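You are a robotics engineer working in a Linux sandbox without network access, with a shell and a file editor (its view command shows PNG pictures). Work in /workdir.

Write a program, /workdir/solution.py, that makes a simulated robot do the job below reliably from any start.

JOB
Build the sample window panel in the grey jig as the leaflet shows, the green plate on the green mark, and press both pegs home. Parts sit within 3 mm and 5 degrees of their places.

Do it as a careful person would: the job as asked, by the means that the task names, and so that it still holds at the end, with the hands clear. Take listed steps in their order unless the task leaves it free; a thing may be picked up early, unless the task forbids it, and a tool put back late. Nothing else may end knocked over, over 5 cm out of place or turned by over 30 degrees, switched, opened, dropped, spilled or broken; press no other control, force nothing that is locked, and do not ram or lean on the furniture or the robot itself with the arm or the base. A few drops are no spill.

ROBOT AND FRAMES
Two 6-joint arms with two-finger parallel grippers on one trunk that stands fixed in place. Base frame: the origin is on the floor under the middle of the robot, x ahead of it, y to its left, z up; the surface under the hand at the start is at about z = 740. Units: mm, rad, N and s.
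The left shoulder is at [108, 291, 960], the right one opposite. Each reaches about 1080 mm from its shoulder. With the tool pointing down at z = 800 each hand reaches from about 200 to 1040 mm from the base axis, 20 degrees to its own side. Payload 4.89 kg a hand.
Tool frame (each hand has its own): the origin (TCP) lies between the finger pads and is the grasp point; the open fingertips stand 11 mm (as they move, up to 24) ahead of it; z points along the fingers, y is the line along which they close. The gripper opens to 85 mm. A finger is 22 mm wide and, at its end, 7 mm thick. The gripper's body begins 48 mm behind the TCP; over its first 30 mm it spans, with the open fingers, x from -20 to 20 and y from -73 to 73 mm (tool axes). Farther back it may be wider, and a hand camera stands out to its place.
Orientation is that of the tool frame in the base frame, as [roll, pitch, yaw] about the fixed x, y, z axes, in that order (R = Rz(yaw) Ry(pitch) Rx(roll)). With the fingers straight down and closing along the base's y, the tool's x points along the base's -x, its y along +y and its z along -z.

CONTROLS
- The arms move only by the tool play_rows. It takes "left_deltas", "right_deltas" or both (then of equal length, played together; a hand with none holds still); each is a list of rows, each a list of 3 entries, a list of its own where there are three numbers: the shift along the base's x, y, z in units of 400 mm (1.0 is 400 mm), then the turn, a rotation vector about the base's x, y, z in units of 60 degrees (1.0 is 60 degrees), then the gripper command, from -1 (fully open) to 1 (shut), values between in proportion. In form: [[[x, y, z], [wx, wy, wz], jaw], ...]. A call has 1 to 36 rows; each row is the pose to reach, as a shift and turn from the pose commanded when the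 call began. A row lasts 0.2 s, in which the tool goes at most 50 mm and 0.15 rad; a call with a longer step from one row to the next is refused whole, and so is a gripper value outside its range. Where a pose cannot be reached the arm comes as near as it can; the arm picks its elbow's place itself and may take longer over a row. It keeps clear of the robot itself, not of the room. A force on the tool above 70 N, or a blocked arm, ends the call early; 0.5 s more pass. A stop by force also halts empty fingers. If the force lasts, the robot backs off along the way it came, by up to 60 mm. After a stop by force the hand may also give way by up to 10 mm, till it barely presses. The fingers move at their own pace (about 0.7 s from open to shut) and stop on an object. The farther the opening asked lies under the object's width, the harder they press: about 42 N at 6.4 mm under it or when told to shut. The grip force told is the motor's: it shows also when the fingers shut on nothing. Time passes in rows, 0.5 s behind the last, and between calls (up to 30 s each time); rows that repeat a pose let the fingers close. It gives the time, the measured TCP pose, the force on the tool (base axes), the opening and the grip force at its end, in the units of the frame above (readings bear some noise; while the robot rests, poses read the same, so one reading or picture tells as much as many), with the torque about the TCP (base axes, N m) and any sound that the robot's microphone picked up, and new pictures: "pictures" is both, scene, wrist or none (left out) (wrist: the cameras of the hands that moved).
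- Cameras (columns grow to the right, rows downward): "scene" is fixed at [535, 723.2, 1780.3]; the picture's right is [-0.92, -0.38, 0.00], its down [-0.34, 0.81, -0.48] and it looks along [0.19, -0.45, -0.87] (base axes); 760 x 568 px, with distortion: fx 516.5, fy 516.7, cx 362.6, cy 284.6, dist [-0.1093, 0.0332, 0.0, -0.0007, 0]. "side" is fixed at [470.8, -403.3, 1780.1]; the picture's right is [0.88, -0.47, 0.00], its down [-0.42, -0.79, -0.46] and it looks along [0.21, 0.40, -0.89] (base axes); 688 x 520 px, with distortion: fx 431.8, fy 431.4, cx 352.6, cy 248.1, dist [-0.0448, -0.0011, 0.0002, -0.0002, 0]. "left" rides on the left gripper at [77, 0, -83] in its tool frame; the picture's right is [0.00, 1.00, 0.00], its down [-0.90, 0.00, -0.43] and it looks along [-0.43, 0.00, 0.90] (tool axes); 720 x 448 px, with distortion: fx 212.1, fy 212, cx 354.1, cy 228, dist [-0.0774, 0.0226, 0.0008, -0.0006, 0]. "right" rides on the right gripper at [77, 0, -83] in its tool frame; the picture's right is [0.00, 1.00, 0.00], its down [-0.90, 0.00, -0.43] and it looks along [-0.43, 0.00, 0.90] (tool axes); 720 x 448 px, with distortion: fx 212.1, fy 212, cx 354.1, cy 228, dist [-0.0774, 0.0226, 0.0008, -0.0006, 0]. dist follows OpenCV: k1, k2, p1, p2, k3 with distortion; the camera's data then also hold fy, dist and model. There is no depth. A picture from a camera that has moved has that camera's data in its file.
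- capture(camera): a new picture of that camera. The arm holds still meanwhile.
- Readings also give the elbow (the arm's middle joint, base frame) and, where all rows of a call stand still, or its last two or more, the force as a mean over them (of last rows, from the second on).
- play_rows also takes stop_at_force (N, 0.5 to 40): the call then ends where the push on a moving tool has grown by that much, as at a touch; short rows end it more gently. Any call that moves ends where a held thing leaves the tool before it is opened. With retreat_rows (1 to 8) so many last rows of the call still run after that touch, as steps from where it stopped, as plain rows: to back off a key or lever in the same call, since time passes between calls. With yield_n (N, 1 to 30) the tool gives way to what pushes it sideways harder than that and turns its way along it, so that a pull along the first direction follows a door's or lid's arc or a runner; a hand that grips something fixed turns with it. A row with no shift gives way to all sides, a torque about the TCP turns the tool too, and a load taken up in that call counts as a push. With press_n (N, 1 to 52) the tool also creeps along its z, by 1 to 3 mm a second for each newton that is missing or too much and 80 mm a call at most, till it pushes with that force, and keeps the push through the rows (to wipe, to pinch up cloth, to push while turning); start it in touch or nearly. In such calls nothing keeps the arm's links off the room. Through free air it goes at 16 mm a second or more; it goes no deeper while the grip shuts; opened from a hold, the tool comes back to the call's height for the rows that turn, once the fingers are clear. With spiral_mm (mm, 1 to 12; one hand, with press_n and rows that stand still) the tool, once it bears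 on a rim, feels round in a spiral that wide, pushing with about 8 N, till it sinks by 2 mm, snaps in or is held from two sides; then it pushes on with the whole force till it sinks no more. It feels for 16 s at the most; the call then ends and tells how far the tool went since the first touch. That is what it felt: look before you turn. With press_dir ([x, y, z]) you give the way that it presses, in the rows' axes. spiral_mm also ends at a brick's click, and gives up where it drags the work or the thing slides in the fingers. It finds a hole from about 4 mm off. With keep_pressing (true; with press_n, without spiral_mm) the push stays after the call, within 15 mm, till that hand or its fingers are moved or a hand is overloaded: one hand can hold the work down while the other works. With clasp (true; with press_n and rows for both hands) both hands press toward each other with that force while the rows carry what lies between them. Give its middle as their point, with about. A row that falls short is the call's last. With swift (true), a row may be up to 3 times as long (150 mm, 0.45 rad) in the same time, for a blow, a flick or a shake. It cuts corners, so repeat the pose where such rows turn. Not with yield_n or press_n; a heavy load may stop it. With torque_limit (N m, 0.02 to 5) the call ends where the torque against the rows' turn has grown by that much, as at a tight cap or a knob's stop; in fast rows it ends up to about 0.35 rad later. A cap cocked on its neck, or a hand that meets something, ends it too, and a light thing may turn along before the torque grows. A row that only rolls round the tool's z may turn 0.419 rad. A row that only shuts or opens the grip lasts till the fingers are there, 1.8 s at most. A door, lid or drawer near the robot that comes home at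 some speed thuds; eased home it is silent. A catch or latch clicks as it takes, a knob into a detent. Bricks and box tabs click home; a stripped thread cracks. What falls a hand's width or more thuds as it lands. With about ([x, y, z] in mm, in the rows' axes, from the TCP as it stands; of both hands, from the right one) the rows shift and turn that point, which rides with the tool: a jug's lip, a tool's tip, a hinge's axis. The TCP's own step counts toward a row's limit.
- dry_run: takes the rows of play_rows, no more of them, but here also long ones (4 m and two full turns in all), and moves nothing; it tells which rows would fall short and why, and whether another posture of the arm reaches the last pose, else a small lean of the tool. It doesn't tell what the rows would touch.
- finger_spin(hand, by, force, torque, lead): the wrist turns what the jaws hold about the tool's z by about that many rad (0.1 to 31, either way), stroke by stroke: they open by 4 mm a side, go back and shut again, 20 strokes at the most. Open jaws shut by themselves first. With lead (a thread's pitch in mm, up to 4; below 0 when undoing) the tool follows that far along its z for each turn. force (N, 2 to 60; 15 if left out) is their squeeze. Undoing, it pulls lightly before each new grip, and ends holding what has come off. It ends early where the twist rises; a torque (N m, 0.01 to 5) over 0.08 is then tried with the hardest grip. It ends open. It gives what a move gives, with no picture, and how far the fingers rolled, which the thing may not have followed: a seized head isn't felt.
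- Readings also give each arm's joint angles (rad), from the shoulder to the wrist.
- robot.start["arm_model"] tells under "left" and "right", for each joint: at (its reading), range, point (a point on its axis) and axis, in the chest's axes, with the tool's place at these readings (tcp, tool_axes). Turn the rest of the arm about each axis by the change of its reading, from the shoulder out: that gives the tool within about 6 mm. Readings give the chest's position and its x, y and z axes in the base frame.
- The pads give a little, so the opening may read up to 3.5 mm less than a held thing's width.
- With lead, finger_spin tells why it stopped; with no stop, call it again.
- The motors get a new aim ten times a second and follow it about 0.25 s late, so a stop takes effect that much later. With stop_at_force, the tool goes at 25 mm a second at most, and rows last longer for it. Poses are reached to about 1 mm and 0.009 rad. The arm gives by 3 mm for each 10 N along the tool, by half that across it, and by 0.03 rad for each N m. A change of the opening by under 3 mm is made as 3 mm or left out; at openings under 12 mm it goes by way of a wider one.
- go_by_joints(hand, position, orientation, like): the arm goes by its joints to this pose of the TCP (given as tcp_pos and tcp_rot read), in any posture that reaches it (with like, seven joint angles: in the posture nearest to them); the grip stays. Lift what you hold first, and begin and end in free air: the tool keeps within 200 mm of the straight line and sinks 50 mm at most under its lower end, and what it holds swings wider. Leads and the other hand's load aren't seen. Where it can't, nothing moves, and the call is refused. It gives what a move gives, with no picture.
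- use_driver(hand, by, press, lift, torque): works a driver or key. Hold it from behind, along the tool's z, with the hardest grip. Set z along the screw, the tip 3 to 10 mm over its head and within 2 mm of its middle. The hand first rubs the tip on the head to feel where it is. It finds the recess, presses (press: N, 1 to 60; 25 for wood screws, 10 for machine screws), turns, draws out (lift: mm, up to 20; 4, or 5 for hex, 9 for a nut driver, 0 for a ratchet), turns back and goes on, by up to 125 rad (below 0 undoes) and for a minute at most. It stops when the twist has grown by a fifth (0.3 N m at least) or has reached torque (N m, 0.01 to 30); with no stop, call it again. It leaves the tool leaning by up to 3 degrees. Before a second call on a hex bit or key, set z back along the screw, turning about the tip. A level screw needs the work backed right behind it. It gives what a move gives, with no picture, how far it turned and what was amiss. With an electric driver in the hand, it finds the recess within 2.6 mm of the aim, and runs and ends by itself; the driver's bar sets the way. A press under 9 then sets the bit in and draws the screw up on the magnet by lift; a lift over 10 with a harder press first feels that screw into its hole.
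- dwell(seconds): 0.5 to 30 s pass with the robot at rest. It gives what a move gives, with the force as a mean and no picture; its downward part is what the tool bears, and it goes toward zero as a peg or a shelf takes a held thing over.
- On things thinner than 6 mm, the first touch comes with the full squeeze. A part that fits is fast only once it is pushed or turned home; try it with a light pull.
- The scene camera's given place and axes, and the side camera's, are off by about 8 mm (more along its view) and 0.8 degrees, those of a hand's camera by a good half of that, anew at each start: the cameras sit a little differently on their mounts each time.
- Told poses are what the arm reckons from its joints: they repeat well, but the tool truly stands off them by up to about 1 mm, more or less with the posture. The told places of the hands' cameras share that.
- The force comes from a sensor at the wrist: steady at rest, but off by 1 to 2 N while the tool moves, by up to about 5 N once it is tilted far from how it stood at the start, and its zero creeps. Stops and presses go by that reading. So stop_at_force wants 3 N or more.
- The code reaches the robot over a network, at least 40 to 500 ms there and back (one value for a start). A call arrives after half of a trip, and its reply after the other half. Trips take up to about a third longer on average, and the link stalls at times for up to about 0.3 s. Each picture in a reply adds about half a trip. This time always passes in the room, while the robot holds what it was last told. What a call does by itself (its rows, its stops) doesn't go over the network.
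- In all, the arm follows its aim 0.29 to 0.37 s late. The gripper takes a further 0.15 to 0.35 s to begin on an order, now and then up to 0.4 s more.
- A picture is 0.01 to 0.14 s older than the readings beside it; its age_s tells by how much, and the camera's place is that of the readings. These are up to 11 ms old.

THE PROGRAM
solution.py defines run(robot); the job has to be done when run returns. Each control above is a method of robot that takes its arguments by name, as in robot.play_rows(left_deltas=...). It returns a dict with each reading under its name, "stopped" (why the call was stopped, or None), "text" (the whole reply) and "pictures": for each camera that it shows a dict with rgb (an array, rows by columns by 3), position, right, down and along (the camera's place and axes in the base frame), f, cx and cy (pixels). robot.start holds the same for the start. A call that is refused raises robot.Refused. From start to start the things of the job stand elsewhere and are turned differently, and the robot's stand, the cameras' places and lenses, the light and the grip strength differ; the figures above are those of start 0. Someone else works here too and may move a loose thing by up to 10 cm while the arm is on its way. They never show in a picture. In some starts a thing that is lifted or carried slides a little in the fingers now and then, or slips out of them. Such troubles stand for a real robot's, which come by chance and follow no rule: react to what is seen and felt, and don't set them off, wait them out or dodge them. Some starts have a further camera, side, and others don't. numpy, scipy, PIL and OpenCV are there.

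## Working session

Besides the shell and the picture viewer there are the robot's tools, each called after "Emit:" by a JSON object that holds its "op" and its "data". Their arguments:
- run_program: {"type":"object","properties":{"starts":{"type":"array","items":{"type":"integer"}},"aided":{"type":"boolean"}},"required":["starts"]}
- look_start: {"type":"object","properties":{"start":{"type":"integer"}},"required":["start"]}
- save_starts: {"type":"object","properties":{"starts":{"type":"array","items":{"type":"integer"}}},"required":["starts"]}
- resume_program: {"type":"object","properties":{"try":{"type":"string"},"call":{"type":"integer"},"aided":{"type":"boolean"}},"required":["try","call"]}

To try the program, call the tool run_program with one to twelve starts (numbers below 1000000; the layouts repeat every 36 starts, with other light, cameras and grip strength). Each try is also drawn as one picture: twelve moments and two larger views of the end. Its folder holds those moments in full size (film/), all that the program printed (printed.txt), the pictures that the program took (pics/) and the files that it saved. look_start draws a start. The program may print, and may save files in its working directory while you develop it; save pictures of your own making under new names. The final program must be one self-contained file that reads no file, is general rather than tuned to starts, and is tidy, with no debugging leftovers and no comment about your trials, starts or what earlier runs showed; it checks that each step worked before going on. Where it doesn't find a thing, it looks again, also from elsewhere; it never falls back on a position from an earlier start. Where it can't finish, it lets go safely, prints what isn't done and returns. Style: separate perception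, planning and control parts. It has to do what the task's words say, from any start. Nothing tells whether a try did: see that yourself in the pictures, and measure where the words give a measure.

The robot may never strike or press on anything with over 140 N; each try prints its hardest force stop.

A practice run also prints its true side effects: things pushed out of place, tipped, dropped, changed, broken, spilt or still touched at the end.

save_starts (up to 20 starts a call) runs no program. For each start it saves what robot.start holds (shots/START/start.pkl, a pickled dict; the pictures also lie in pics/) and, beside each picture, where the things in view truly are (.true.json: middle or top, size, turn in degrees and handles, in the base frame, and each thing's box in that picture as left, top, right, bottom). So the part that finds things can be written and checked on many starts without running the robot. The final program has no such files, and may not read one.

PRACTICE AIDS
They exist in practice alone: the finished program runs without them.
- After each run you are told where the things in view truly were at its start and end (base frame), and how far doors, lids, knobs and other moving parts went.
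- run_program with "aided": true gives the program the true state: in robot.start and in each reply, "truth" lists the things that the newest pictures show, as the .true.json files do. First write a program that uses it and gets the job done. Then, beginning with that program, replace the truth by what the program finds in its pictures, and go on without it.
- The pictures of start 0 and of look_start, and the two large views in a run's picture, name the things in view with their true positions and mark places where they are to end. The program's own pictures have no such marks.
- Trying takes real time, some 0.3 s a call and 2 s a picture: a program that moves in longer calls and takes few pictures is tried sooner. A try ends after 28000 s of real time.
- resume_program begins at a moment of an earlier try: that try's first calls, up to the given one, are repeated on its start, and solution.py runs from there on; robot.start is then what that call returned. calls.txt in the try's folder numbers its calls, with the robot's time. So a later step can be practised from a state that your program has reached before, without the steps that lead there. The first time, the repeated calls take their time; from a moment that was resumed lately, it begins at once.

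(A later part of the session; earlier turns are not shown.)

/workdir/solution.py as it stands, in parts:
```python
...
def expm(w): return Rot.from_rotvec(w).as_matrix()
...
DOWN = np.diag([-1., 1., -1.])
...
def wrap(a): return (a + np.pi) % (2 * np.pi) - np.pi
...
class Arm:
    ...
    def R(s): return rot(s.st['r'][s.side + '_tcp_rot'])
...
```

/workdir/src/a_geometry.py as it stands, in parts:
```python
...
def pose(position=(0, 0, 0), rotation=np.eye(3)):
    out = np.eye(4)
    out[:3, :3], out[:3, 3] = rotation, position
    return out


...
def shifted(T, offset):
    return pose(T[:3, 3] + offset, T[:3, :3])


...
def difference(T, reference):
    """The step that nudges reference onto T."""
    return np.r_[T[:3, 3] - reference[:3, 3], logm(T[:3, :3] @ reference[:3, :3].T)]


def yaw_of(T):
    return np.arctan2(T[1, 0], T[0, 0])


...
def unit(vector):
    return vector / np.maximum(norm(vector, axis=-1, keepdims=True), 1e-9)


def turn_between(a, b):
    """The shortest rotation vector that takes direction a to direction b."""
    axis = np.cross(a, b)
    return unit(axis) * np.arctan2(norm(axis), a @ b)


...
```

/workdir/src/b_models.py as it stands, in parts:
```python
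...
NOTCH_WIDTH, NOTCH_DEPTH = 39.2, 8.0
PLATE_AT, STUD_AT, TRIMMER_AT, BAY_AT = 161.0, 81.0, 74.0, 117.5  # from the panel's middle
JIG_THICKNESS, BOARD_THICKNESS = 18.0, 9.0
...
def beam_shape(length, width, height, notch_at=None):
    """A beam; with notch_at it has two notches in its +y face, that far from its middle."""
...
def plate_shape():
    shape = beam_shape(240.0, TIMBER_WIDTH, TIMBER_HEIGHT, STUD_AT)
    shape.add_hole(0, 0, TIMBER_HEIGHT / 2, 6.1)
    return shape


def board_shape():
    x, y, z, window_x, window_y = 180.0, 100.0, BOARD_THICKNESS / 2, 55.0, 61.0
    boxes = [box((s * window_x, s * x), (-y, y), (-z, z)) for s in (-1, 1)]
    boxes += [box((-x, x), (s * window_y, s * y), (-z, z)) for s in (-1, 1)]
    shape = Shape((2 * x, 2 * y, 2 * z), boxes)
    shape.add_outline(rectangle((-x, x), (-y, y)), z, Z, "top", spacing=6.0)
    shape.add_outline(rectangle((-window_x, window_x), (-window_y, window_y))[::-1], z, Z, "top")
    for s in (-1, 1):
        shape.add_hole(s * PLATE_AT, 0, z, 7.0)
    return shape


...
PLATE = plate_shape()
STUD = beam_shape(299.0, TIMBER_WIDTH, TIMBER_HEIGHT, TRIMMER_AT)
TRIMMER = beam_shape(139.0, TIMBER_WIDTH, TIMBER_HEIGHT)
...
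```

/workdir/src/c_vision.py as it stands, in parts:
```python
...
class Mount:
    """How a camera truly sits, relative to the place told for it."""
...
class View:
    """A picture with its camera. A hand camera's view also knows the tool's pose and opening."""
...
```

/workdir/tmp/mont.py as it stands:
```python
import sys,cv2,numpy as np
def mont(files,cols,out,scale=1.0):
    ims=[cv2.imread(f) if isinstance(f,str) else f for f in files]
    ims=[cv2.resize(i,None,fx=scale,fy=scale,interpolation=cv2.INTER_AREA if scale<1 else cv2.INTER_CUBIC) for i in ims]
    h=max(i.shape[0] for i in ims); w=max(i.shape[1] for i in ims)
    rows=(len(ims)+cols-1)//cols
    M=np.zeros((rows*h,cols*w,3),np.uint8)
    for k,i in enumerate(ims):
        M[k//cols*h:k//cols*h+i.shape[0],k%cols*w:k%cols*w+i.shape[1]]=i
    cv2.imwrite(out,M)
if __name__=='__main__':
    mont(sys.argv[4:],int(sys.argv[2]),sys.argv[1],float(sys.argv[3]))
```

View /workdir/tmp/a.png

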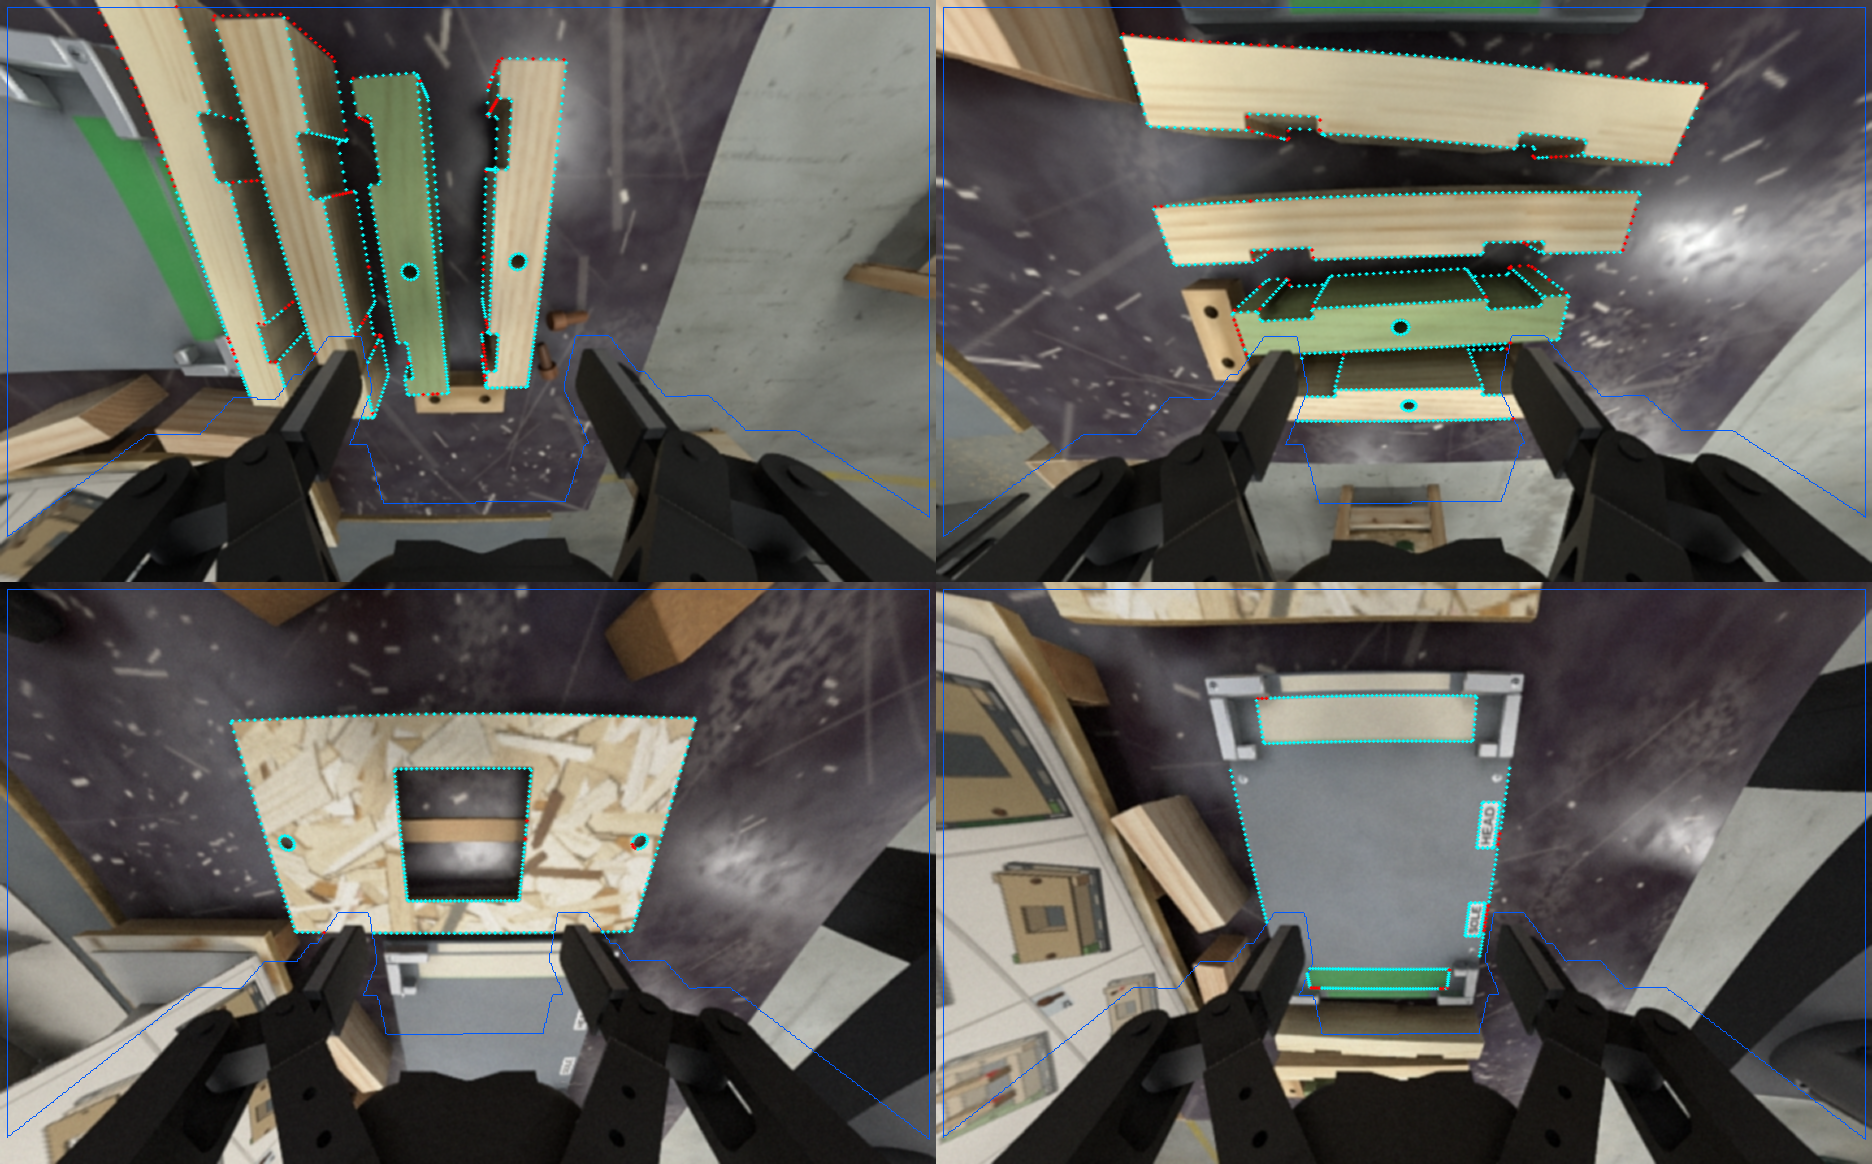

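```bash
cd /workdir; python3 - <<'E'
s=open('src/b_models.py').read()
s=s.replace("161.0, 81.0, 74.0, 117.5","161.0, 81.0, 75.0, 118.0").replace("55.0, 61.0\n","55.5, 61.5\n").replace("z, 7.0)","z, 6.3)").replace("TIMBER_HEIGHT / 2, 6.1)","TIMBER_HEIGHT / 2, 6.0)").replace("beam_shape(299.0","beam_shape(298.6")
open('src/b_models.py','w').write(s)
E
cat > src/f_kinematics.py <<'E'
# ======================================================================================
# Planning: reach, paths, grasps
# ======================================================================================

class Kinematics:
    """Closed-form reach of one arm, from the model that the robot tells."""

    def __init__(self, model, chest):
        points, axes, tcp = np.array(model["point"]), np.array(model["axis"]), np.array(model["tcp"])
        pitch_axis, pointing = axes[1], np.array(model["tool_axes"])[2]

        def in_arm_plane(vector):
            return norm(vector - pitch_axis * (vector @ pitch_axis))

        self.mirror = np.array([1, np.sign(points[0, 1]), 1])
        self.base = points[0] + chest
        self.hand = (tcp - points[5]) @ pointing
        wrist = tcp - self.hand * pointing
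        self.upper, self.fore = in_arm_plane(points[3] - points[1]), in_arm_plane(points[4] - points[3])
        self.link, self.sideways = in_arm_plane(wrist - points[4]), abs((wrist - points[0]) @ pitch_axis)
        self.roll_limit = model["range"][6][1]

    def solve(self, T):
        """The arm's heading, the last joint's angle and the reach to spare, at a tool pose."""
        pointing, tool_x = T[:3, 2] * self.mirror, T[:3, 0] * self.mirror
        wrist = (T[:3, 3] - self.base) * self.mirror - self.hand * pointing
        radius = np.sqrt(max(wrist[0] ** 2 + wrist[1] ** 2 - self.sideways ** 2, 1.0))
        heading = np.arctan2(wrist[1], wrist[0]) + np.arctan2(self.sideways, radius)
        outward = np.array([np.cos(heading), np.sin(heading), 0])
        pitch = np.arctan2(-pointing[2], pointing @ outward)
        link = outward * np.sin(pitch) + Z * np.cos(pitch)
        stretch = np.hypot(radius - self.link * np.sin(pitch), wrist[2] - self.link * np.cos(pitch))
        roll = np.arctan2(np.cross(link, tool_x) @ pointing, -link @ tool_x)
        return heading, roll, min(self.upper + self.fore - stretch, stretch - 250, radius - 280)

    def reaches(self, T, spare=6.0):
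        _, roll, left_over = self.solve(T)
        return left_over >= spare and abs(roll) < self.roll_limit - 0.08

    def coordinates(self, T):
        """Position, lean and a yaw that is continuous over the last joint's range."""
        lean = turn_between(-Z, T[:3, 2])
        heading, roll, _ = self.solve(T)
        about = self.mirror[1] * (roll + heading)
        return np.r_[T[:3, 3], lean[:2], about + wrap(yaw_of(expm(-lean) @ T[:3, :3] @ DOWN) - about)]

    def line(self, start, goal, shift=40.0, turn=0.13, ease=True):
        """Tool poses from start to goal, at most shift and turn apart."""
        a, b = self.coordinates(start), self.coordinates(goal)
        span = b - a
        rows = max(norm(span[:3]) / shift, (norm(span[3:5]) + abs(span[5])) / turn)
        count = max(1, int(np.ceil(rows + (2 if ease and rows > 1 else 0))))
        paces = np.minimum(np.minimum(np.arange(1, count + 1), np.arange(count, 0, -1)) / 3, 1) if ease else np.ones(count)
        steps = a + span * (np.cumsum(paces) / paces.sum())[:, None]
        return [pose(c[:3], expm([c[3], c[4], 0]) @ expm(Z * c[5]) @ DOWN) for c in steps]


def tool_pose(position, yaw=0.0, pitch=0.0, roll=0.0):
    """The tool pointing down, turned by yaw; a positive pitch leans its tip away from its camera."""
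    return pose(position, expm(Z * yaw) @ expm(-Y * pitch) @ expm(X * roll) @ DOWN)


E
cat > src/m_control.py <<'E'
# ======================================================================================
# Control: one arm with its gripper and camera
# ======================================================================================

class Trouble(Exception):
    """A step did not work out."""


class Link:
    """The robot and its newest readings."""

    def __init__(self, robot):
        self.robot, self.readings = robot, dict(robot.start)

    def call(self, name, **arguments):
        try:
            reply = getattr(self.robot, name)(**arguments)
        except self.robot.Refused as refusal:
            raise Trouble(f"{name} was refused: {refusal}") from refusal
        self.readings.update(reply)
        return reply


class Arm:
    def __init__(self, link, side):
        self.link, self.side = link, side
        self.kinematics = Kinematics(link.readings["arm_model"][side], np.array(link.readings["chest position"]))
        self.mount = Mount()
        self.jaw = 1 - 2 * min(self.opening, 85.0) / 85
        self.aim, self.aim_samples = self.tool, 1

    def reading(self, name):
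        return self.link.readings[f"{self.side}_{name}"]

    @property
    def tool(self):
        return pose(self.reading("tcp_pos"), Rotation.from_euler("xyz", self.reading("tcp_rot")).as_matrix())

    @property
    def opening(self):
        return float(self.reading("grip_width"))

    @property
    def force(self):
        return np.array(self.reading("contact_force"))

    def play(self, poses, **options):
        """Plays tool poses as rows. Tells why the robot stopped early, if it did."""
        while poses:
            turns = [norm(difference(T, self.aim)[3:]) for T in poses[:36]]
            count = next((i + 1 for i, turn in enumerate(turns) if turn > 2.8), len(turns))
            steps = [difference(T, self.aim) for T in poses[:count]]
            rows = [[(s[:3] / 400).tolist(), (s[3:] / rad(60)).tolist(), float(self.jaw)] for s in steps]
            reply = self.link.call("play_rows", **{f"{self.side}_deltas": rows}, **options)
            self.aim, poses = poses[count - 1], poses[count:]
            miss = difference(self.tool, self.aim)
            if reply["stopped"] or "press_n" in options or norm(miss[:3]) > 2.5 or norm(miss[3:]) > 0.02:
                self.aim, self.aim_samples = self.tool, 1
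            if reply["stopped"]:
                return reply["stopped"]
        return None

    def move(self, goal, shift=40.0, turn=0.13):
        """Goes through free air to a tool pose."""
        stopped = self.play(self.kinematics.line(self.aim, goal, shift, turn))
        if stopped:
            raise Trouble(f"the {self.side} arm was stopped: {stopped}")

    def set_opening(self, width):
        self.jaw = float(np.clip(1 - 2 * width / 85, -1, 1))
        self.play([self.aim])

    def look(self):
        picture = self.link.call("capture", camera=self.side)["pictures"][self.side]
        return View(picture, self.mount, self.tool, self.opening)


E
cat > build.sh <<'E'
#!/bin/bash
# build.sh [main file]
cd /workdir; cat src/[a-y]_*.py ${1:-src/z_job.py} > solution.py; python3 -c "import ast;ast.parse(open('/workdir/solution.py').read())"
E
chmod +x build.sh
cat > tmp/m_survey.py <<'E'
def run(robot):
    link = Link(robot); L, R = Arm(link, 'left'), Arm(link, 'right')
    truth = robot.start['truth']; truth = truth['things'] if isinstance(truth, dict) else truth
    b = [t for t in truth if t['name'] == 'sheathing board'][0]['centre']
    J = np.array([b[0] - 45, b[1] + 330, 758.])
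    def see(a, x, y, z, yaw, pitch=0, roll=0):
        T = tool_pose(J + [x, y, z], rad(yaw), rad(pitch), rad(roll))
        while not a.kinematics.reaches(T, 15): T = shifted(T, -10 * unit((T[:3, 3] - a.kinematics.base) * [1, 1, 0]))
        a.move(T, 45, 0.14); a.look()
    R.move(tool_pose([420, -520, 1050]))
    L.move(tool_pose([650, 100, 1020])); L.look()
    see(L, -20, 0, 170, 0, -20); see(L, 20, 0, 170, 90); see(L, 30, 40, 200, 0, 15, 15); see(L, 20, 20, 170, -90)
    see(L, -100, 330, 320, -90); see(L, 180, 420, 300, -90, 0, 10); see(L, -120, 500, 320, 0); see(L, 170, 350, 300, 0, 10)
    L.move(tool_pose([420, 560, 1050]))
    see(R, -20, 0, 170, 0, -15); see(R, 20, -20, 170, 90); see(R, 30, -40, 200, 0, 15, -15); see(R, 20, 0, 170, -90)
    see(R, 0, -330, 280, 0); see(R, -100, -480, 300, 90); see(R, 130, -520, 280, 0, 5)
E
./build.sh tmp/m_survey.py
```

```text
(no output)
```

Emit:
{"op": "run_program", "data": {"starts": [9], "aided": true}}

```text
start 9: the program ran to its end; ended at 63 s after 34 calls; force stops 0; side effects: none; picture: runs/006_start9/film.png
truly, at the start (base frame, mm): sole plate middle [1027.0, 392.0, 771.0], turned 119.0 degrees; head plate middle [607.0, 332.0, 771.0], turned -179.0 degrees; wall stud middle [666.0, 194.0, 771.0], turned -175.0 degrees; window trimmer middle [890.0, 72.0, 771.0], turned -78.0 degrees; insulation block middle [816.0, -629.0, 770.0], turned -100.0 degrees; wall stud middle [663.0, 274.0, 771.0], turned 0.0 degrees; window trimmer middle [865.0, -159.0, 771.0], turned -88.0 degrees; insulation block middle [658.0, -551.0, 770.0], turned -113.0 degrees; sheathing board middle [725.0, -370.0, 776.0], turned 0.0 degrees; oak peg middle [893.0, 269.0, 749.0], turned 17.0 degrees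; oak peg middle [821.0, 360.0, 749.0], turned 110.0 degrees
truly, at the end (base frame, mm): sole plate middle [1027.0, 392.0, 771.0], turned 119.0 degrees; head plate middle [607.0, 332.0, 771.0], turned -179.0 degrees; wall stud middle [666.0, 194.0, 771.0], turned -175.0 degrees; window trimmer middle [890.0, 72.0, 771.0], turned -78.0 degrees; insulation block middle [816.0, -629.0, 770.0], turned -100.0 degrees; wall stud middle [663.0, 274.0, 771.0], turned 0.0 degrees; window trimmer middle [865.0, -159.0, 771.0], turned -88.0 degrees; insulation block middle [658.0, -551.0, 770.0], turned -113.0 degrees; sheathing board middle [725.0, -370.0, 776.0], turned 0.0 degrees; oak peg middle [893.0, 269.0, 749.0], turned 17.0 degrees; oak peg middle [821.0, 360.0, 749.0], turned 110.0 degrees; tape measure middle [1060.0, -561.0, 773.0], turned -65.0 degrees
```

```bash
cd /workdir; d=$(ls -d runs/* | tail -1); python3 tmp/mont.py tmp/a.png 4 0.65 $(ls $d/pics/*.png | grep -v /000_)
```

```text
(no output)
```

View /workdir/tmp/a.png

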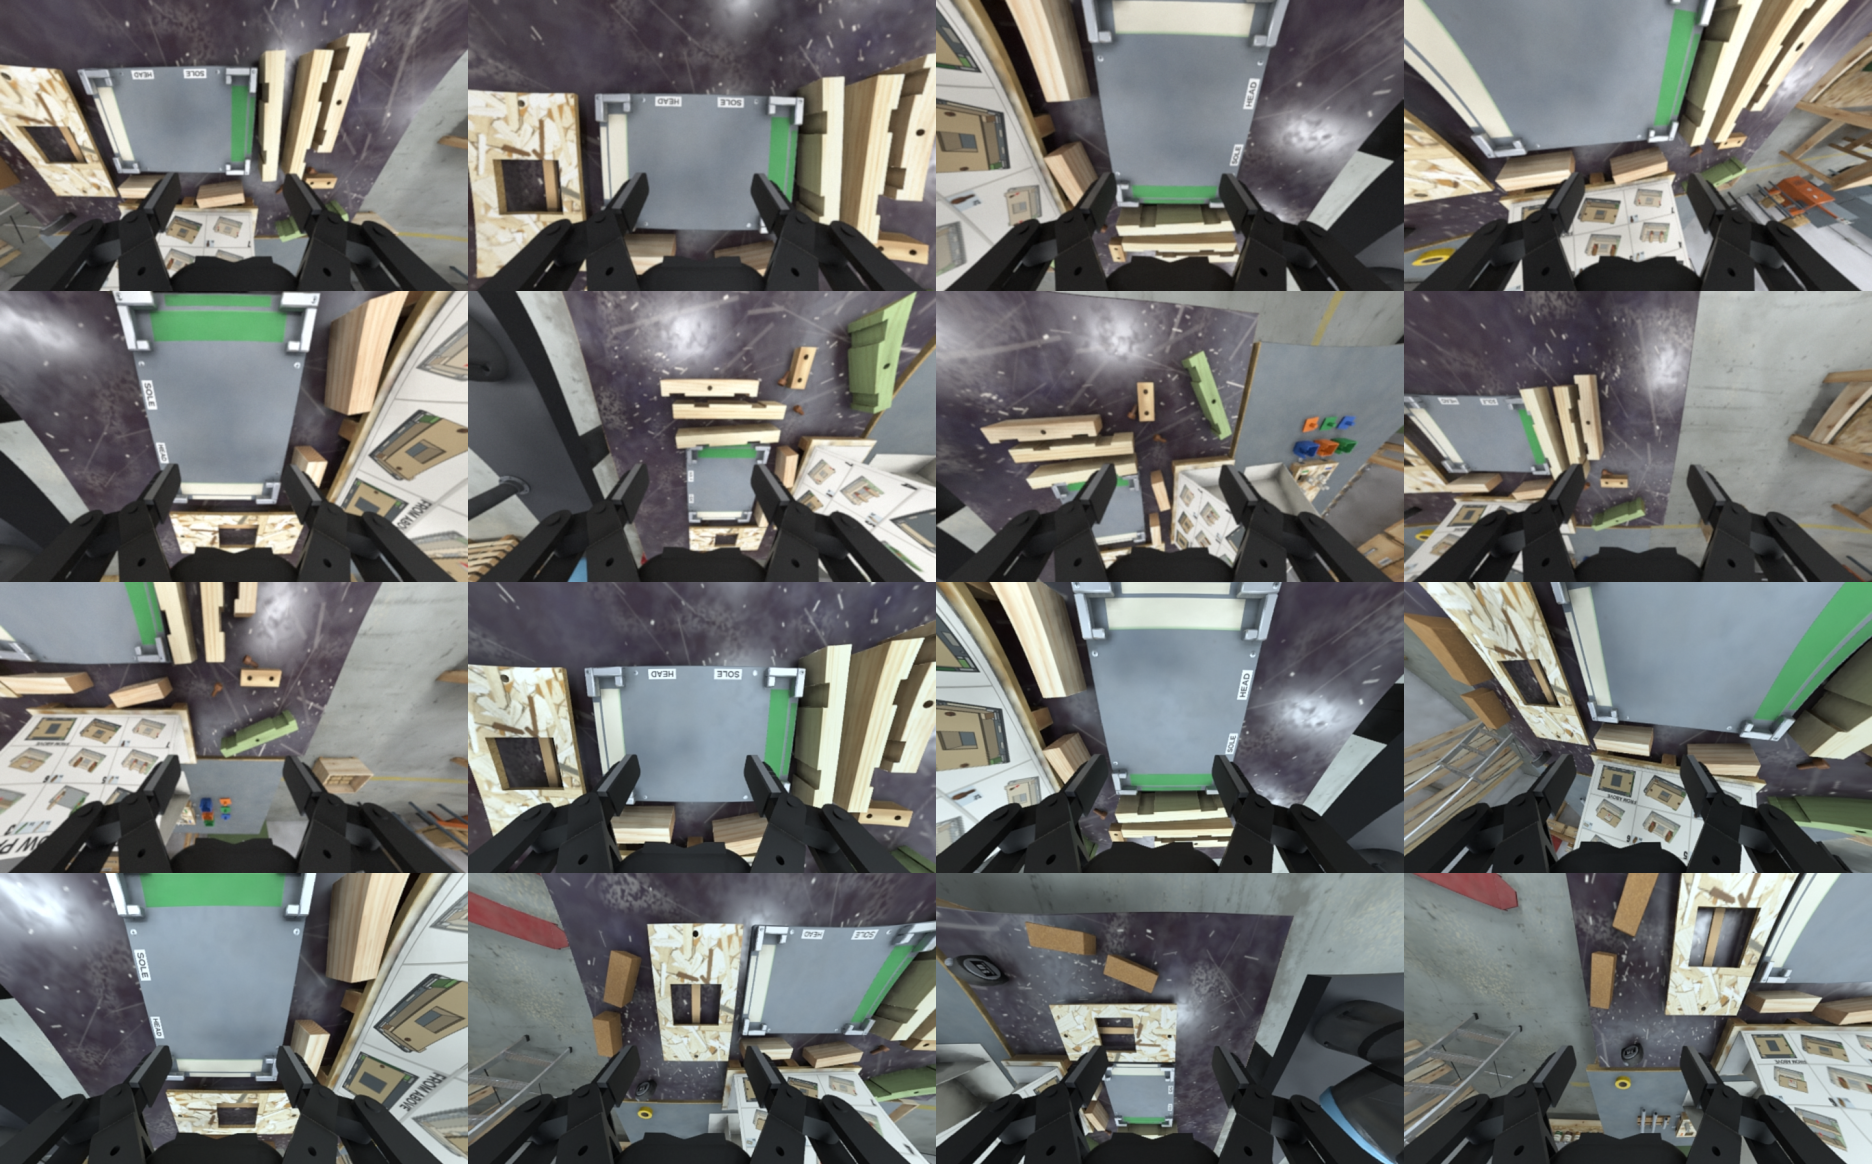

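```bash
cd /workdir; python3 - <<'E'
s=open('tmp/m_survey.py').read()
a=s.index("    see(L, -20, 0, 170, 0, -20)")
s=s[:a]+'''    see(L, -20, 0, 200, 0, -20); see(L, 20, 0, 230, 90); see(L, 170, 100, 260, 0, 0, -12); see(L, 20, 10, 230, -90)
    see(L, -60, 370, 320, -90); see(L, 230, 400, 290, -90, 0, 12); see(L, -90, 450, 320, 0); see(L, 200, 400, 290, 0, 10)
    L.move(tool_pose([420, 560, 1050]))
    see(R, -20, 0, 200, 0, -20); see(R, 20, -10, 230, 90); see(R, 170, -100, 260, 0, 0, 12); see(R, 20, 0, 230, -90)
    see(R, -80, -420, 300, 0); see(R, 0, -470, 300, 90); see(R, 140, -520, 280, 0, 5)
'''
open('tmp/m_survey.py','w').write(s)
E
./build.sh tmp/m_survey.py
```

```text
(no output)
```

Emit:
{"op": "run_program", "data": {"starts": [1,2,3,4,6,7,11,17,18,19,28,33], "aided": true}}

```text
start 1: the program ran to its end; ended at 63 s after 34 calls; force stops 0; side effects: none; picture: runs/007_start1/film.png
truly, at the start (base frame, mm): sole plate middle [625.0, 500.0, 771.0], turned 179.0 degrees; head plate middle [601.0, 571.0, 771.0], turned 174.0 degrees; wall stud middle [547.0, 356.0, 771.0], turned 180.0 degrees; window trimmer middle [889.0, 428.0, 771.0], turned 86.0 degrees; insulation block middle [467.0, -416.0, 770.0], turned -115.0 degrees; wall stud middle [642.0, 432.0, 771.0], turned -177.0 degrees; window trimmer middle [832.0, 10.0, 771.0], turned -103.0 degrees; insulation block middle [645.0, -436.0, 770.0], turned -89.0 degrees; sheathing board middle [675.0, -220.0, 776.0], turned 0.0 degrees; oak peg middle [889.0, 606.0, 749.0], turned 46.0 degrees; oak peg middle [618.0, 676.0, 749.0], turned 35.0 degrees
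truly, at the end (base frame, mm): sole plate middle [625.0, 500.0, 771.0], turned 179.0 degrees; head plate middle [601.0, 571.0, 771.0], turned 174.0 degrees; wall stud middle [547.0, 356.0, 771.0], turned 180.0 degrees; window trimmer middle [889.0, 428.0, 771.0], turned 86.0 degrees; insulation block middle [467.0, -416.0, 770.0], turned -115.0 degrees; wall stud middle [642.0, 432.0, 771.0], turned -177.0 degrees; window trimmer middle [832.0, 10.0, 771.0], turned -103.0 degrees; insulation block middle [645.0, -436.0, 770.0], turned -89.0 degrees; sheathing board middle [675.0, -220.0, 776.0], turned 0.0 degrees; oak peg middle [889.0, 606.0, 749.0], turned 46.0 degrees; oak peg middle [618.0, 676.0, 749.0], turned 35.0 degrees; tape measure middle [1010.0, -410.0, 773.0], turned -65.0 degrees

start 2: the program ran to its end; ended at 64 s after 34 calls; force stops 0; side effects: none; picture: runs/007_start2/film.png
truly, at the start (base frame, mm): sole plate middle [742.0, 447.0, 771.0], turned 176.0 degrees; head plate middle [750.0, 519.0, 771.0], turned 177.0 degrees; wall stud middle [1003.0, 462.0, 771.0], turned 71.0 degrees; window trimmer middle [920.0, 144.0, 771.0], turned -93.0 degrees; insulation block middle [697.0, -488.0, 770.0], turned 5.0 degrees; wall stud middle [739.0, 346.0, 771.0], turned 10.0 degrees; window trimmer middle [919.0, -37.0, 771.0], turned -91.0 degrees; insulation block middle [948.0, -471.0, 770.0], turned 118.0 degrees; sheathing board middle [775.0, -270.0, 776.0], turned 0.0 degrees; oak peg middle [665.0, 575.0, 749.0], turned 38.0 degrees; oak peg middle [772.0, 619.0, 749.0], turned -163.0 degrees
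truly, at the end (base frame, mm): sole plate middle [742.0, 447.0, 771.0], turned 176.0 degrees; head plate middle [750.0, 519.0, 771.0], turned 177.0 degrees; wall stud middle [1003.0, 462.0, 771.0], turned 71.0 degrees; window trimmer middle [920.0, 144.0, 771.0], turned -93.0 degrees; insulation block middle [697.0, -488.0, 770.0], turned 5.0 degrees; wall stud middle [739.0, 346.0, 771.0], turned 10.0 degrees; window trimmer middle [919.0, -37.0, 771.0], turned -91.0 degrees; insulation block middle [948.0, -471.0, 770.0], turned 118.0 degrees; sheathing board middle [775.0, -270.0, 776.0], turned 0.0 degrees; oak peg middle [665.0, 575.0, 749.0], turned 38.0 degrees; oak peg middle [772.0, 619.0, 749.0], turned -163.0 degrees; tape measure middle [1110.0, -461.0, 773.0], turned -65.0 degrees

start 3: the program ran to its end; ended at 71 s after 34 calls; force stops 0; side effects: none; picture: runs/007_start3/film.png
truly, at the start (base frame, mm): sole plate middle [677.0, 347.0, 771.0], turned 179.0 degrees; head plate middle [624.0, 424.0, 771.0], turned 172.0 degrees; wall stud middle [637.0, 217.0, 771.0], turned 178.0 degrees; window trimmer middle [872.0, 70.0, 771.0], turned -92.0 degrees; insulation block middle [483.0, -505.0, 770.0], turned -23.0 degrees; wall stud middle [767.0, 288.0, 771.0], turned -180.0 degrees; window trimmer middle [874.0, -132.0, 771.0], turned -95.0 degrees; insulation block middle [802.0, -557.0, 770.0], turned -26.0 degrees; sheathing board middle [725.0, -370.0, 776.0], turned 0.0 degrees; oak peg middle [840.0, 493.0, 749.0], turned 53.0 degrees; oak peg middle [874.0, 219.0, 749.0], turned -152.0 degrees
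truly, at the end (base frame, mm): sole plate middle [677.0, 347.0, 771.0], turned 179.0 degrees; head plate middle [624.0, 424.0, 771.0], turned 172.0 degrees; wall stud middle [637.0, 217.0, 771.0], turned 178.0 degrees; window trimmer middle [872.0, 70.0, 771.0], turned -92.0 degrees; insulation block middle [483.0, -505.0, 770.0], turned -23.0 degrees; wall stud middle [767.0, 288.0, 771.0], turned -180.0 degrees; window trimmer middle [874.0, -132.0, 771.0], turned -95.0 degrees; insulation block middle [802.0, -557.0, 770.0], turned -26.0 degrees; sheathing board middle [725.0, -370.0, 776.0], turned 0.0 degrees; oak peg middle [840.0, 493.0, 749.0], turned 53.0 degrees; oak peg middle [874.0, 219.0, 749.0], turned -152.0 degrees; tape measure middle [1060.0, -561.0, 773.0], turned -65.0 degrees

start 4: the program ran to its end; ended at 76 s after 34 calls; force stops 0; side effects: none; picture: runs/007_start4/film.png
truly, at the start (base frame, mm): sole plate middle [665.0, 439.0, 771.0], turned -179.0 degrees; head plate middle [850.0, 603.0, 771.0], turned -2.0 degrees; wall stud middle [692.0, 300.0, 771.0], turned -2.0 degrees; window trimmer middle [881.0, 166.0, 771.0], turned -97.0 degrees; insulation block middle [522.0, -463.0, 770.0], turned 120.0 degrees; wall stud middle [651.0, 372.0, 771.0], turned -3.0 degrees; window trimmer middle [876.0, -52.0, 771.0], turned 77.0 degrees; insulation block middle [737.0, -489.0, 770.0], turned -177.0 degrees; sheathing board middle [725.0, -270.0, 776.0], turned 0.0 degrees; oak peg middle [548.0, 508.0, 749.0], turned -24.0 degrees; oak peg middle [928.0, 340.0, 749.0], turned 131.0 degrees
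truly, at the end (base frame, mm): sole plate middle [665.0, 439.0, 771.0], turned -179.0 degrees; head plate middle [850.0, 603.0, 771.0], turned -2.0 degrees; wall stud middle [692.0, 300.0, 771.0], turned -2.0 degrees; window trimmer middle [881.0, 166.0, 771.0], turned -97.0 degrees; insulation block middle [522.0, -463.0, 770.0], turned 120.0 degrees; wall stud middle [651.0, 372.0, 771.0], turned -3.0 degrees; window trimmer middle [876.0, -52.0, 771.0], turned 77.0 degrees; insulation block middle [737.0, -489.0, 770.0], turned -177.0 degrees; sheathing board middle [725.0, -270.0, 776.0], turned 0.0 degrees; oak peg middle [548.0, 508.0, 749.0], turned -24.0 degrees; oak peg middle [928.0, 340.0, 749.0], turned 131.0 degrees; tape measure middle [1060.0, -461.0, 773.0], turned -65.0 degrees

start 6: the program ran to its end; ended at 71 s after 34 calls; force stops 0; side effects: none; picture: runs/007_start6/film.png
truly, at the start (base frame, mm): sole plate middle [563.0, 415.0, 771.0], turned -175.0 degrees; head plate middle [549.0, 559.0, 771.0], turned 31.0 degrees; wall stud middle [633.0, 257.0, 771.0], turned 2.0 degrees; window trimmer middle [843.0, 215.0, 771.0], turned -106.0 degrees; insulation block middle [440.0, -528.0, 770.0], turned -39.0 degrees; wall stud middle [619.0, 337.0, 771.0], turned -1.0 degrees; window trimmer middle [820.0, -87.0, 771.0], turned -65.0 degrees; insulation block middle [806.0, -494.0, 770.0], turned 77.0 degrees; sheathing board middle [675.0, -320.0, 776.0], turned 0.0 degrees; oak peg middle [942.0, 370.0, 749.0], turned -173.0 degrees; oak peg middle [838.0, 516.0, 749.0], turned 95.0 degrees; leaflet middle [994.0, 10.0, 923.0], turned -90.0 degrees
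truly, at the end (base frame, mm): sole plate middle [563.0, 415.0, 771.0], turned -175.0 degrees; head plate middle [549.0, 559.0, 771.0], turned 31.0 degrees; wall stud middle [633.0, 257.0, 771.0], turned 2.0 degrees; window trimmer middle [843.0, 215.0, 771.0], turned -106.0 degrees; insulation block middle [440.0, -528.0, 770.0], turned -39.0 degrees; wall stud middle [619.0, 337.0, 771.0], turned -1.0 degrees; window trimmer middle [820.0, -87.0, 771.0], turned -65.0 degrees; insulation block middle [806.0, -494.0, 770.0], turned 77.0 degrees; sheathing board middle [675.0, -320.0, 776.0], turned 0.0 degrees; oak peg middle [942.0, 370.0, 749.0], turned -173.0 degrees; oak peg middle [838.0, 516.0, 749.0], turned 95.0 degrees; tape measure middle [1010.0, -510.0, 773.0], turned -65.0 degrees

start 7: the program ran to its end; ended at 62 s after 34 calls; force stops 0; side effects: none; picture: runs/007_start7/film.png
truly, at the start (base frame, mm): sole plate middle [666.0, 446.0, 771.0], turned -154.0 degrees; head plate middle [997.0, 376.0, 771.0], turned 75.0 degrees; wall stud middle [705.0, 260.0, 771.0], turned -1.0 degrees; window trimmer middle [882.0, 63.0, 771.0], turned 74.0 degrees; insulation block middle [636.0, -491.0, 770.0], turned -110.0 degrees; wall stud middle [707.0, 579.0, 771.0], turned -172.0 degrees; window trimmer middle [874.0, -128.0, 771.0], turned -114.0 degrees; insulation block middle [798.0, -529.0, 770.0], turned -157.0 degrees; sheathing board middle [725.0, -320.0, 776.0], turned 0.0 degrees; oak peg middle [683.0, 320.0, 749.0], turned -29.0 degrees; oak peg middle [888.0, 283.0, 749.0], turned 164.0 degrees
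truly, at the end (base frame, mm): sole plate middle [666.0, 446.0, 771.0], turned -154.0 degrees; head plate middle [997.0, 376.0, 771.0], turned 75.0 degrees; wall stud middle [705.0, 260.0, 771.0], turned -1.0 degrees; window trimmer middle [882.0, 63.0, 771.0], turned 74.0 degrees; insulation block middle [636.0, -491.0, 770.0], turned -110.0 degrees; wall stud middle [707.0, 579.0, 771.0], turned -172.0 degrees; window trimmer middle [874.0, -128.0, 771.0], turned -114.0 degrees; insulation block middle [798.0, -529.0, 770.0], turned -157.0 degrees; sheathing board middle [725.0, -320.0, 776.0], turned 0.0 degrees; oak peg middle [683.0, 320.0, 749.0], turned -29.0 degrees; oak peg middle [888.0, 283.0, 749.0], turned 164.0 degrees; tape measure middle [1060.0, -511.0, 773.0], turned -65.0 degrees

start 11: the program ran to its end; ended at 70 s after 34 calls; force stops 0; side effects: none; picture: runs/007_start11/film.png
truly, at the start (base frame, mm): sole plate middle [1046.0, 456.0, 771.0], turned 73.0 degrees; head plate middle [659.0, 505.0, 771.0], turned 0.0 degrees; wall stud middle [838.0, 259.0, 771.0], turned 11.0 degrees; window trimmer middle [925.0, 91.0, 771.0], turned -104.0 degrees; insulation block middle [517.0, -385.0, 770.0], turned -134.0 degrees; wall stud middle [713.0, 351.0, 771.0], turned -3.0 degrees; window trimmer middle [937.0, -127.0, 771.0], turned -85.0 degrees; insulation block middle [727.0, -518.0, 770.0], turned 19.0 degrees; sheathing board middle [775.0, -320.0, 776.0], turned 0.0 degrees; oak peg middle [923.0, 579.0, 749.0], turned 16.0 degrees; oak peg middle [766.0, 437.0, 749.0], turned 70.0 degrees
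truly, at the end (base frame, mm): sole plate middle [1046.0, 456.0, 771.0], turned 73.0 degrees; head plate middle [659.0, 505.0, 771.0], turned 0.0 degrees; wall stud middle [838.0, 259.0, 771.0], turned 11.0 degrees; window trimmer middle [925.0, 91.0, 771.0], turned -104.0 degrees; insulation block middle [517.0, -385.0, 770.0], turned -134.0 degrees; wall stud middle [713.0, 351.0, 771.0], turned -3.0 degrees; window trimmer middle [937.0, -127.0, 771.0], turned -85.0 degrees; insulation block middle [727.0, -518.0, 770.0], turned 19.0 degrees; sheathing board middle [775.0, -320.0, 776.0], turned 0.0 degrees; oak peg middle [923.0, 579.0, 749.0], turned 16.0 degrees; oak peg middle [766.0, 437.0, 749.0], turned 70.0 degrees; tape measure middle [1110.0, -510.0, 773.0], turned -65.0 degrees

start 17: the program ran to its end; ended at 63 s after 34 calls; force stops 0; side effects: none; picture: runs/007_start17/film.png
truly, at the start (base frame, mm): sole plate middle [625.0, 450.0, 771.0], turned 179.0 degrees; head plate middle [625.0, 520.0, 771.0], turned -179.0 degrees; wall stud middle [633.0, 306.0, 771.0], turned -5.0 degrees; window trimmer middle [917.0, 380.0, 771.0], turned -10.0 degrees; insulation block middle [544.0, -470.0, 770.0], turned -49.0 degrees; wall stud middle [655.0, 380.0, 771.0], turned 1.0 degrees; window trimmer middle [828.0, 71.0, 771.0], turned 107.0 degrees; insulation block middle [778.0, -476.0, 770.0], turned 30.0 degrees; sheathing board middle [675.0, -270.0, 776.0], turned 0.0 degrees; oak peg middle [958.0, 448.0, 749.0], turned -19.0 degrees; oak peg middle [670.0, 597.0, 749.0], turned 126.0 degrees
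truly, at the end (base frame, mm): sole plate middle [625.0, 450.0, 771.0], turned 179.0 degrees; head plate middle [625.0, 520.0, 771.0], turned -179.0 degrees; wall stud middle [633.0, 306.0, 771.0], turned -5.0 degrees; window trimmer middle [917.0, 380.0, 771.0], turned -10.0 degrees; insulation block middle [544.0, -470.0, 770.0], turned -49.0 degrees; wall stud middle [655.0, 380.0, 771.0], turned 1.0 degrees; window trimmer middle [828.0, 71.0, 771.0], turned 107.0 degrees; insulation block middle [778.0, -476.0, 770.0], turned 30.0 degrees; sheathing board middle [675.0, -270.0, 776.0], turned 0.0 degrees; oak peg middle [958.0, 448.0, 749.0], turned -19.0 degrees; oak peg middle [670.0, 597.0, 749.0], turned 126.0 degrees; tape measure middle [1010.0, -460.0, 773.0], turned -65.0 degrees

start 18: the program ran to its end; ended at 66 s after 34 calls; force stops 0; side effects: none; picture: runs/007_start18/film.png
truly, at the start (base frame, mm): sole plate middle [701.0, 524.0, 771.0], turned 179.0 degrees; head plate middle [727.0, 621.0, 771.0], turned -165.0 degrees; wall stud middle [638.0, 359.0, 771.0], turned -4.0 degrees; window trimmer middle [976.0, 173.0, 771.0], turned -56.0 degrees; insulation block middle [612.0, -440.0, 770.0], turned 81.0 degrees; wall stud middle [709.0, 437.0, 771.0], turned 3.0 degrees; window trimmer middle [990.0, -4.0, 771.0], turned -96.0 degrees; insulation block middle [927.0, -424.0, 770.0], turned 174.0 degrees; sheathing board middle [825.0, -220.0, 776.0], turned 0.0 degrees; oak peg middle [936.0, 370.0, 749.0], turned 27.0 degrees; oak peg middle [872.0, 357.0, 749.0], turned 87.0 degrees
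truly, at the end (base frame, mm): sole plate middle [701.0, 524.0, 771.0], turned 179.0 degrees; head plate middle [727.0, 621.0, 771.0], turned -165.0 degrees; wall stud middle [638.0, 359.0, 771.0], turned -4.0 degrees; window trimmer middle [976.0, 173.0, 771.0], turned -56.0 degrees; insulation block middle [612.0, -440.0, 770.0], turned 81.0 degrees; wall stud middle [709.0, 437.0, 771.0], turned 3.0 degrees; window trimmer middle [990.0, -4.0, 771.0], turned -96.0 degrees; insulation block middle [927.0, -424.0, 770.0], turned 174.0 degrees; sheathing board middle [825.0, -220.0, 776.0], turned 0.0 degrees; oak peg middle [936.0, 370.0, 749.0], turned 27.0 degrees; oak peg middle [872.0, 357.0, 749.0], turned 87.0 degrees; tape measure middle [1160.0, -411.0, 773.0], turned -65.0 degrees

start 19: the program ran to its end; ended at 68 s after 34 calls; force stops 0; side effects: none; picture: runs/007_start19/film.png
truly, at the start (base frame, mm): sole plate middle [551.0, 554.0, 771.0], turned 176.0 degrees; head plate middle [571.0, 685.0, 771.0], turned 146.0 degrees; wall stud middle [903.0, 504.0, 771.0], turned 88.0 degrees; window trimmer middle [879.0, 211.0, 771.0], turned -95.0 degrees; insulation block middle [430.0, -327.0, 770.0], turned 53.0 degrees; wall stud middle [700.0, 468.0, 771.0], turned 170.0 degrees; window trimmer middle [904.0, 37.0, 771.0], turned -95.0 degrees; insulation block middle [894.0, -326.0, 770.0], turned 86.0 degrees; sheathing board middle [725.0, -170.0, 776.0], turned 0.0 degrees; oak peg middle [1044.0, 444.0, 749.0], turned 101.0 degrees; oak peg middle [879.0, 713.0, 749.0], turned 125.0 degrees
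truly, at the end (base frame, mm): sole plate middle [551.0, 554.0, 771.0], turned 176.0 degrees; head plate middle [571.0, 685.0, 771.0], turned 146.0 degrees; wall stud middle [903.0, 504.0, 771.0], turned 88.0 degrees; window trimmer middle [879.0, 211.0, 771.0], turned -95.0 degrees; insulation block middle [430.0, -327.0, 770.0], turned 53.0 degrees; wall stud middle [700.0, 468.0, 771.0], turned 170.0 degrees; window trimmer middle [904.0, 37.0, 771.0], turned -95.0 degrees; insulation block middle [894.0, -326.0, 770.0], turned 86.0 degrees; sheathing board middle [725.0, -170.0, 776.0], turned 0.0 degrees; oak peg middle [1044.0, 444.0, 749.0], turned 101.0 degrees; oak peg middle [879.0, 713.0, 749.0], turned 125.0 degrees; tape measure middle [1060.0, -361.0, 773.0], turned -65.0 degrees

start 28: the program ran to its end; ended at 62 s after 34 calls; force stops 0; side effects: none; picture: runs/007_start28/film.png
truly, at the start (base frame, mm): sole plate middle [712.0, 460.0, 771.0], turned 177.0 degrees; head plate middle [995.0, 589.0, 771.0], turned 179.0 degrees; wall stud middle [755.0, 303.0, 771.0], turned 0.0 degrees; window trimmer middle [939.0, 175.0, 771.0], turned -87.0 degrees; insulation block middle [673.0, -471.0, 770.0], turned -102.0 degrees; wall stud middle [687.0, 366.0, 771.0], turned 0.0 degrees; window trimmer middle [930.0, -34.0, 771.0], turned -84.0 degrees; insulation block middle [848.0, -486.0, 770.0], turned -116.0 degrees; sheathing board middle [775.0, -270.0, 776.0], turned 0.0 degrees; oak peg middle [1090.0, 370.0, 749.0], turned 57.0 degrees; oak peg middle [747.0, 577.0, 749.0], turned -108.0 degrees
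truly, at the end (base frame, mm): sole plate middle [712.0, 460.0, 771.0], turned 177.0 degrees; head plate middle [995.0, 589.0, 771.0], turned 179.0 degrees; wall stud middle [755.0, 303.0, 771.0], turned 0.0 degrees; window trimmer middle [939.0, 175.0, 771.0], turned -87.0 degrees; insulation block middle [673.0, -471.0, 770.0], turned -102.0 degrees; wall stud middle [687.0, 366.0, 771.0], turned 0.0 degrees; window trimmer middle [930.0, -34.0, 771.0], turned -84.0 degrees; insulation block middle [848.0, -486.0, 770.0], turned -116.0 degrees; sheathing board middle [775.0, -270.0, 776.0], turned 0.0 degrees; oak peg middle [1090.0, 370.0, 749.0], turned 57.0 degrees; oak peg middle [747.0, 577.0, 749.0], turned -108.0 degrees; tape measure middle [1110.0, -461.0, 773.0], turned -65.0 degrees

start 33: the program ran to its end; ended at 75 s after 34 calls; force stops 0; side effects: none; picture: runs/007_start33/film.png
truly, at the start (base frame, mm): sole plate middle [764.0, 343.0, 771.0], turned 179.0 degrees; head plate middle [806.0, 411.0, 771.0], turned 180.0 degrees; wall stud middle [794.0, 206.0, 771.0], turned -1.0 degrees; window trimmer middle [974.0, 64.0, 771.0], turned -101.0 degrees; insulation block middle [640.0, -583.0, 770.0], turned 29.0 degrees; wall stud middle [768.0, 280.0, 771.0], turned -2.0 degrees; window trimmer middle [962.0, -170.0, 771.0], turned -85.0 degrees; insulation block middle [804.0, -555.0, 770.0], turned -100.0 degrees; sheathing board middle [825.0, -370.0, 776.0], turned 0.0 degrees; oak peg middle [849.0, 497.0, 749.0], turned 85.0 degrees; oak peg middle [959.0, 284.0, 749.0], turned 105.0 degrees
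truly, at the end (base frame, mm): sole plate middle [764.0, 343.0, 771.0], turned 179.0 degrees; head plate middle [806.0, 411.0, 771.0], turned 180.0 degrees; wall stud middle [794.0, 206.0, 771.0], turned -1.0 degrees; window trimmer middle [974.0, 64.0, 771.0], turned -101.0 degrees; insulation block middle [640.0, -583.0, 770.0], turned 29.0 degrees; wall stud middle [768.0, 280.0, 771.0], turned -2.0 degrees; window trimmer middle [962.0, -170.0, 771.0], turned -85.0 degrees; insulation block middle [804.0, -555.0, 770.0], turned -100.0 degrees; sheathing board middle [825.0, -370.0, 776.0], turned 0.0 degrees; oak peg middle [849.0, 497.0, 749.0], turned 85.0 degrees; oak peg middle [959.0, 284.0, 749.0], turned 105.0 degrees; tape measure middle [1160.0, -561.0, 773.0], turned -65.0 degrees
```

```bash
cd /workdir; ls runs
```

```text
003_start1
004_start0
005_start0
006_start9
007_start1
007_start11
007_start17
007_start18
007_start19
007_start2
007_start28
007_start3
007_start33
007_start4
007_start6
007_start7
```

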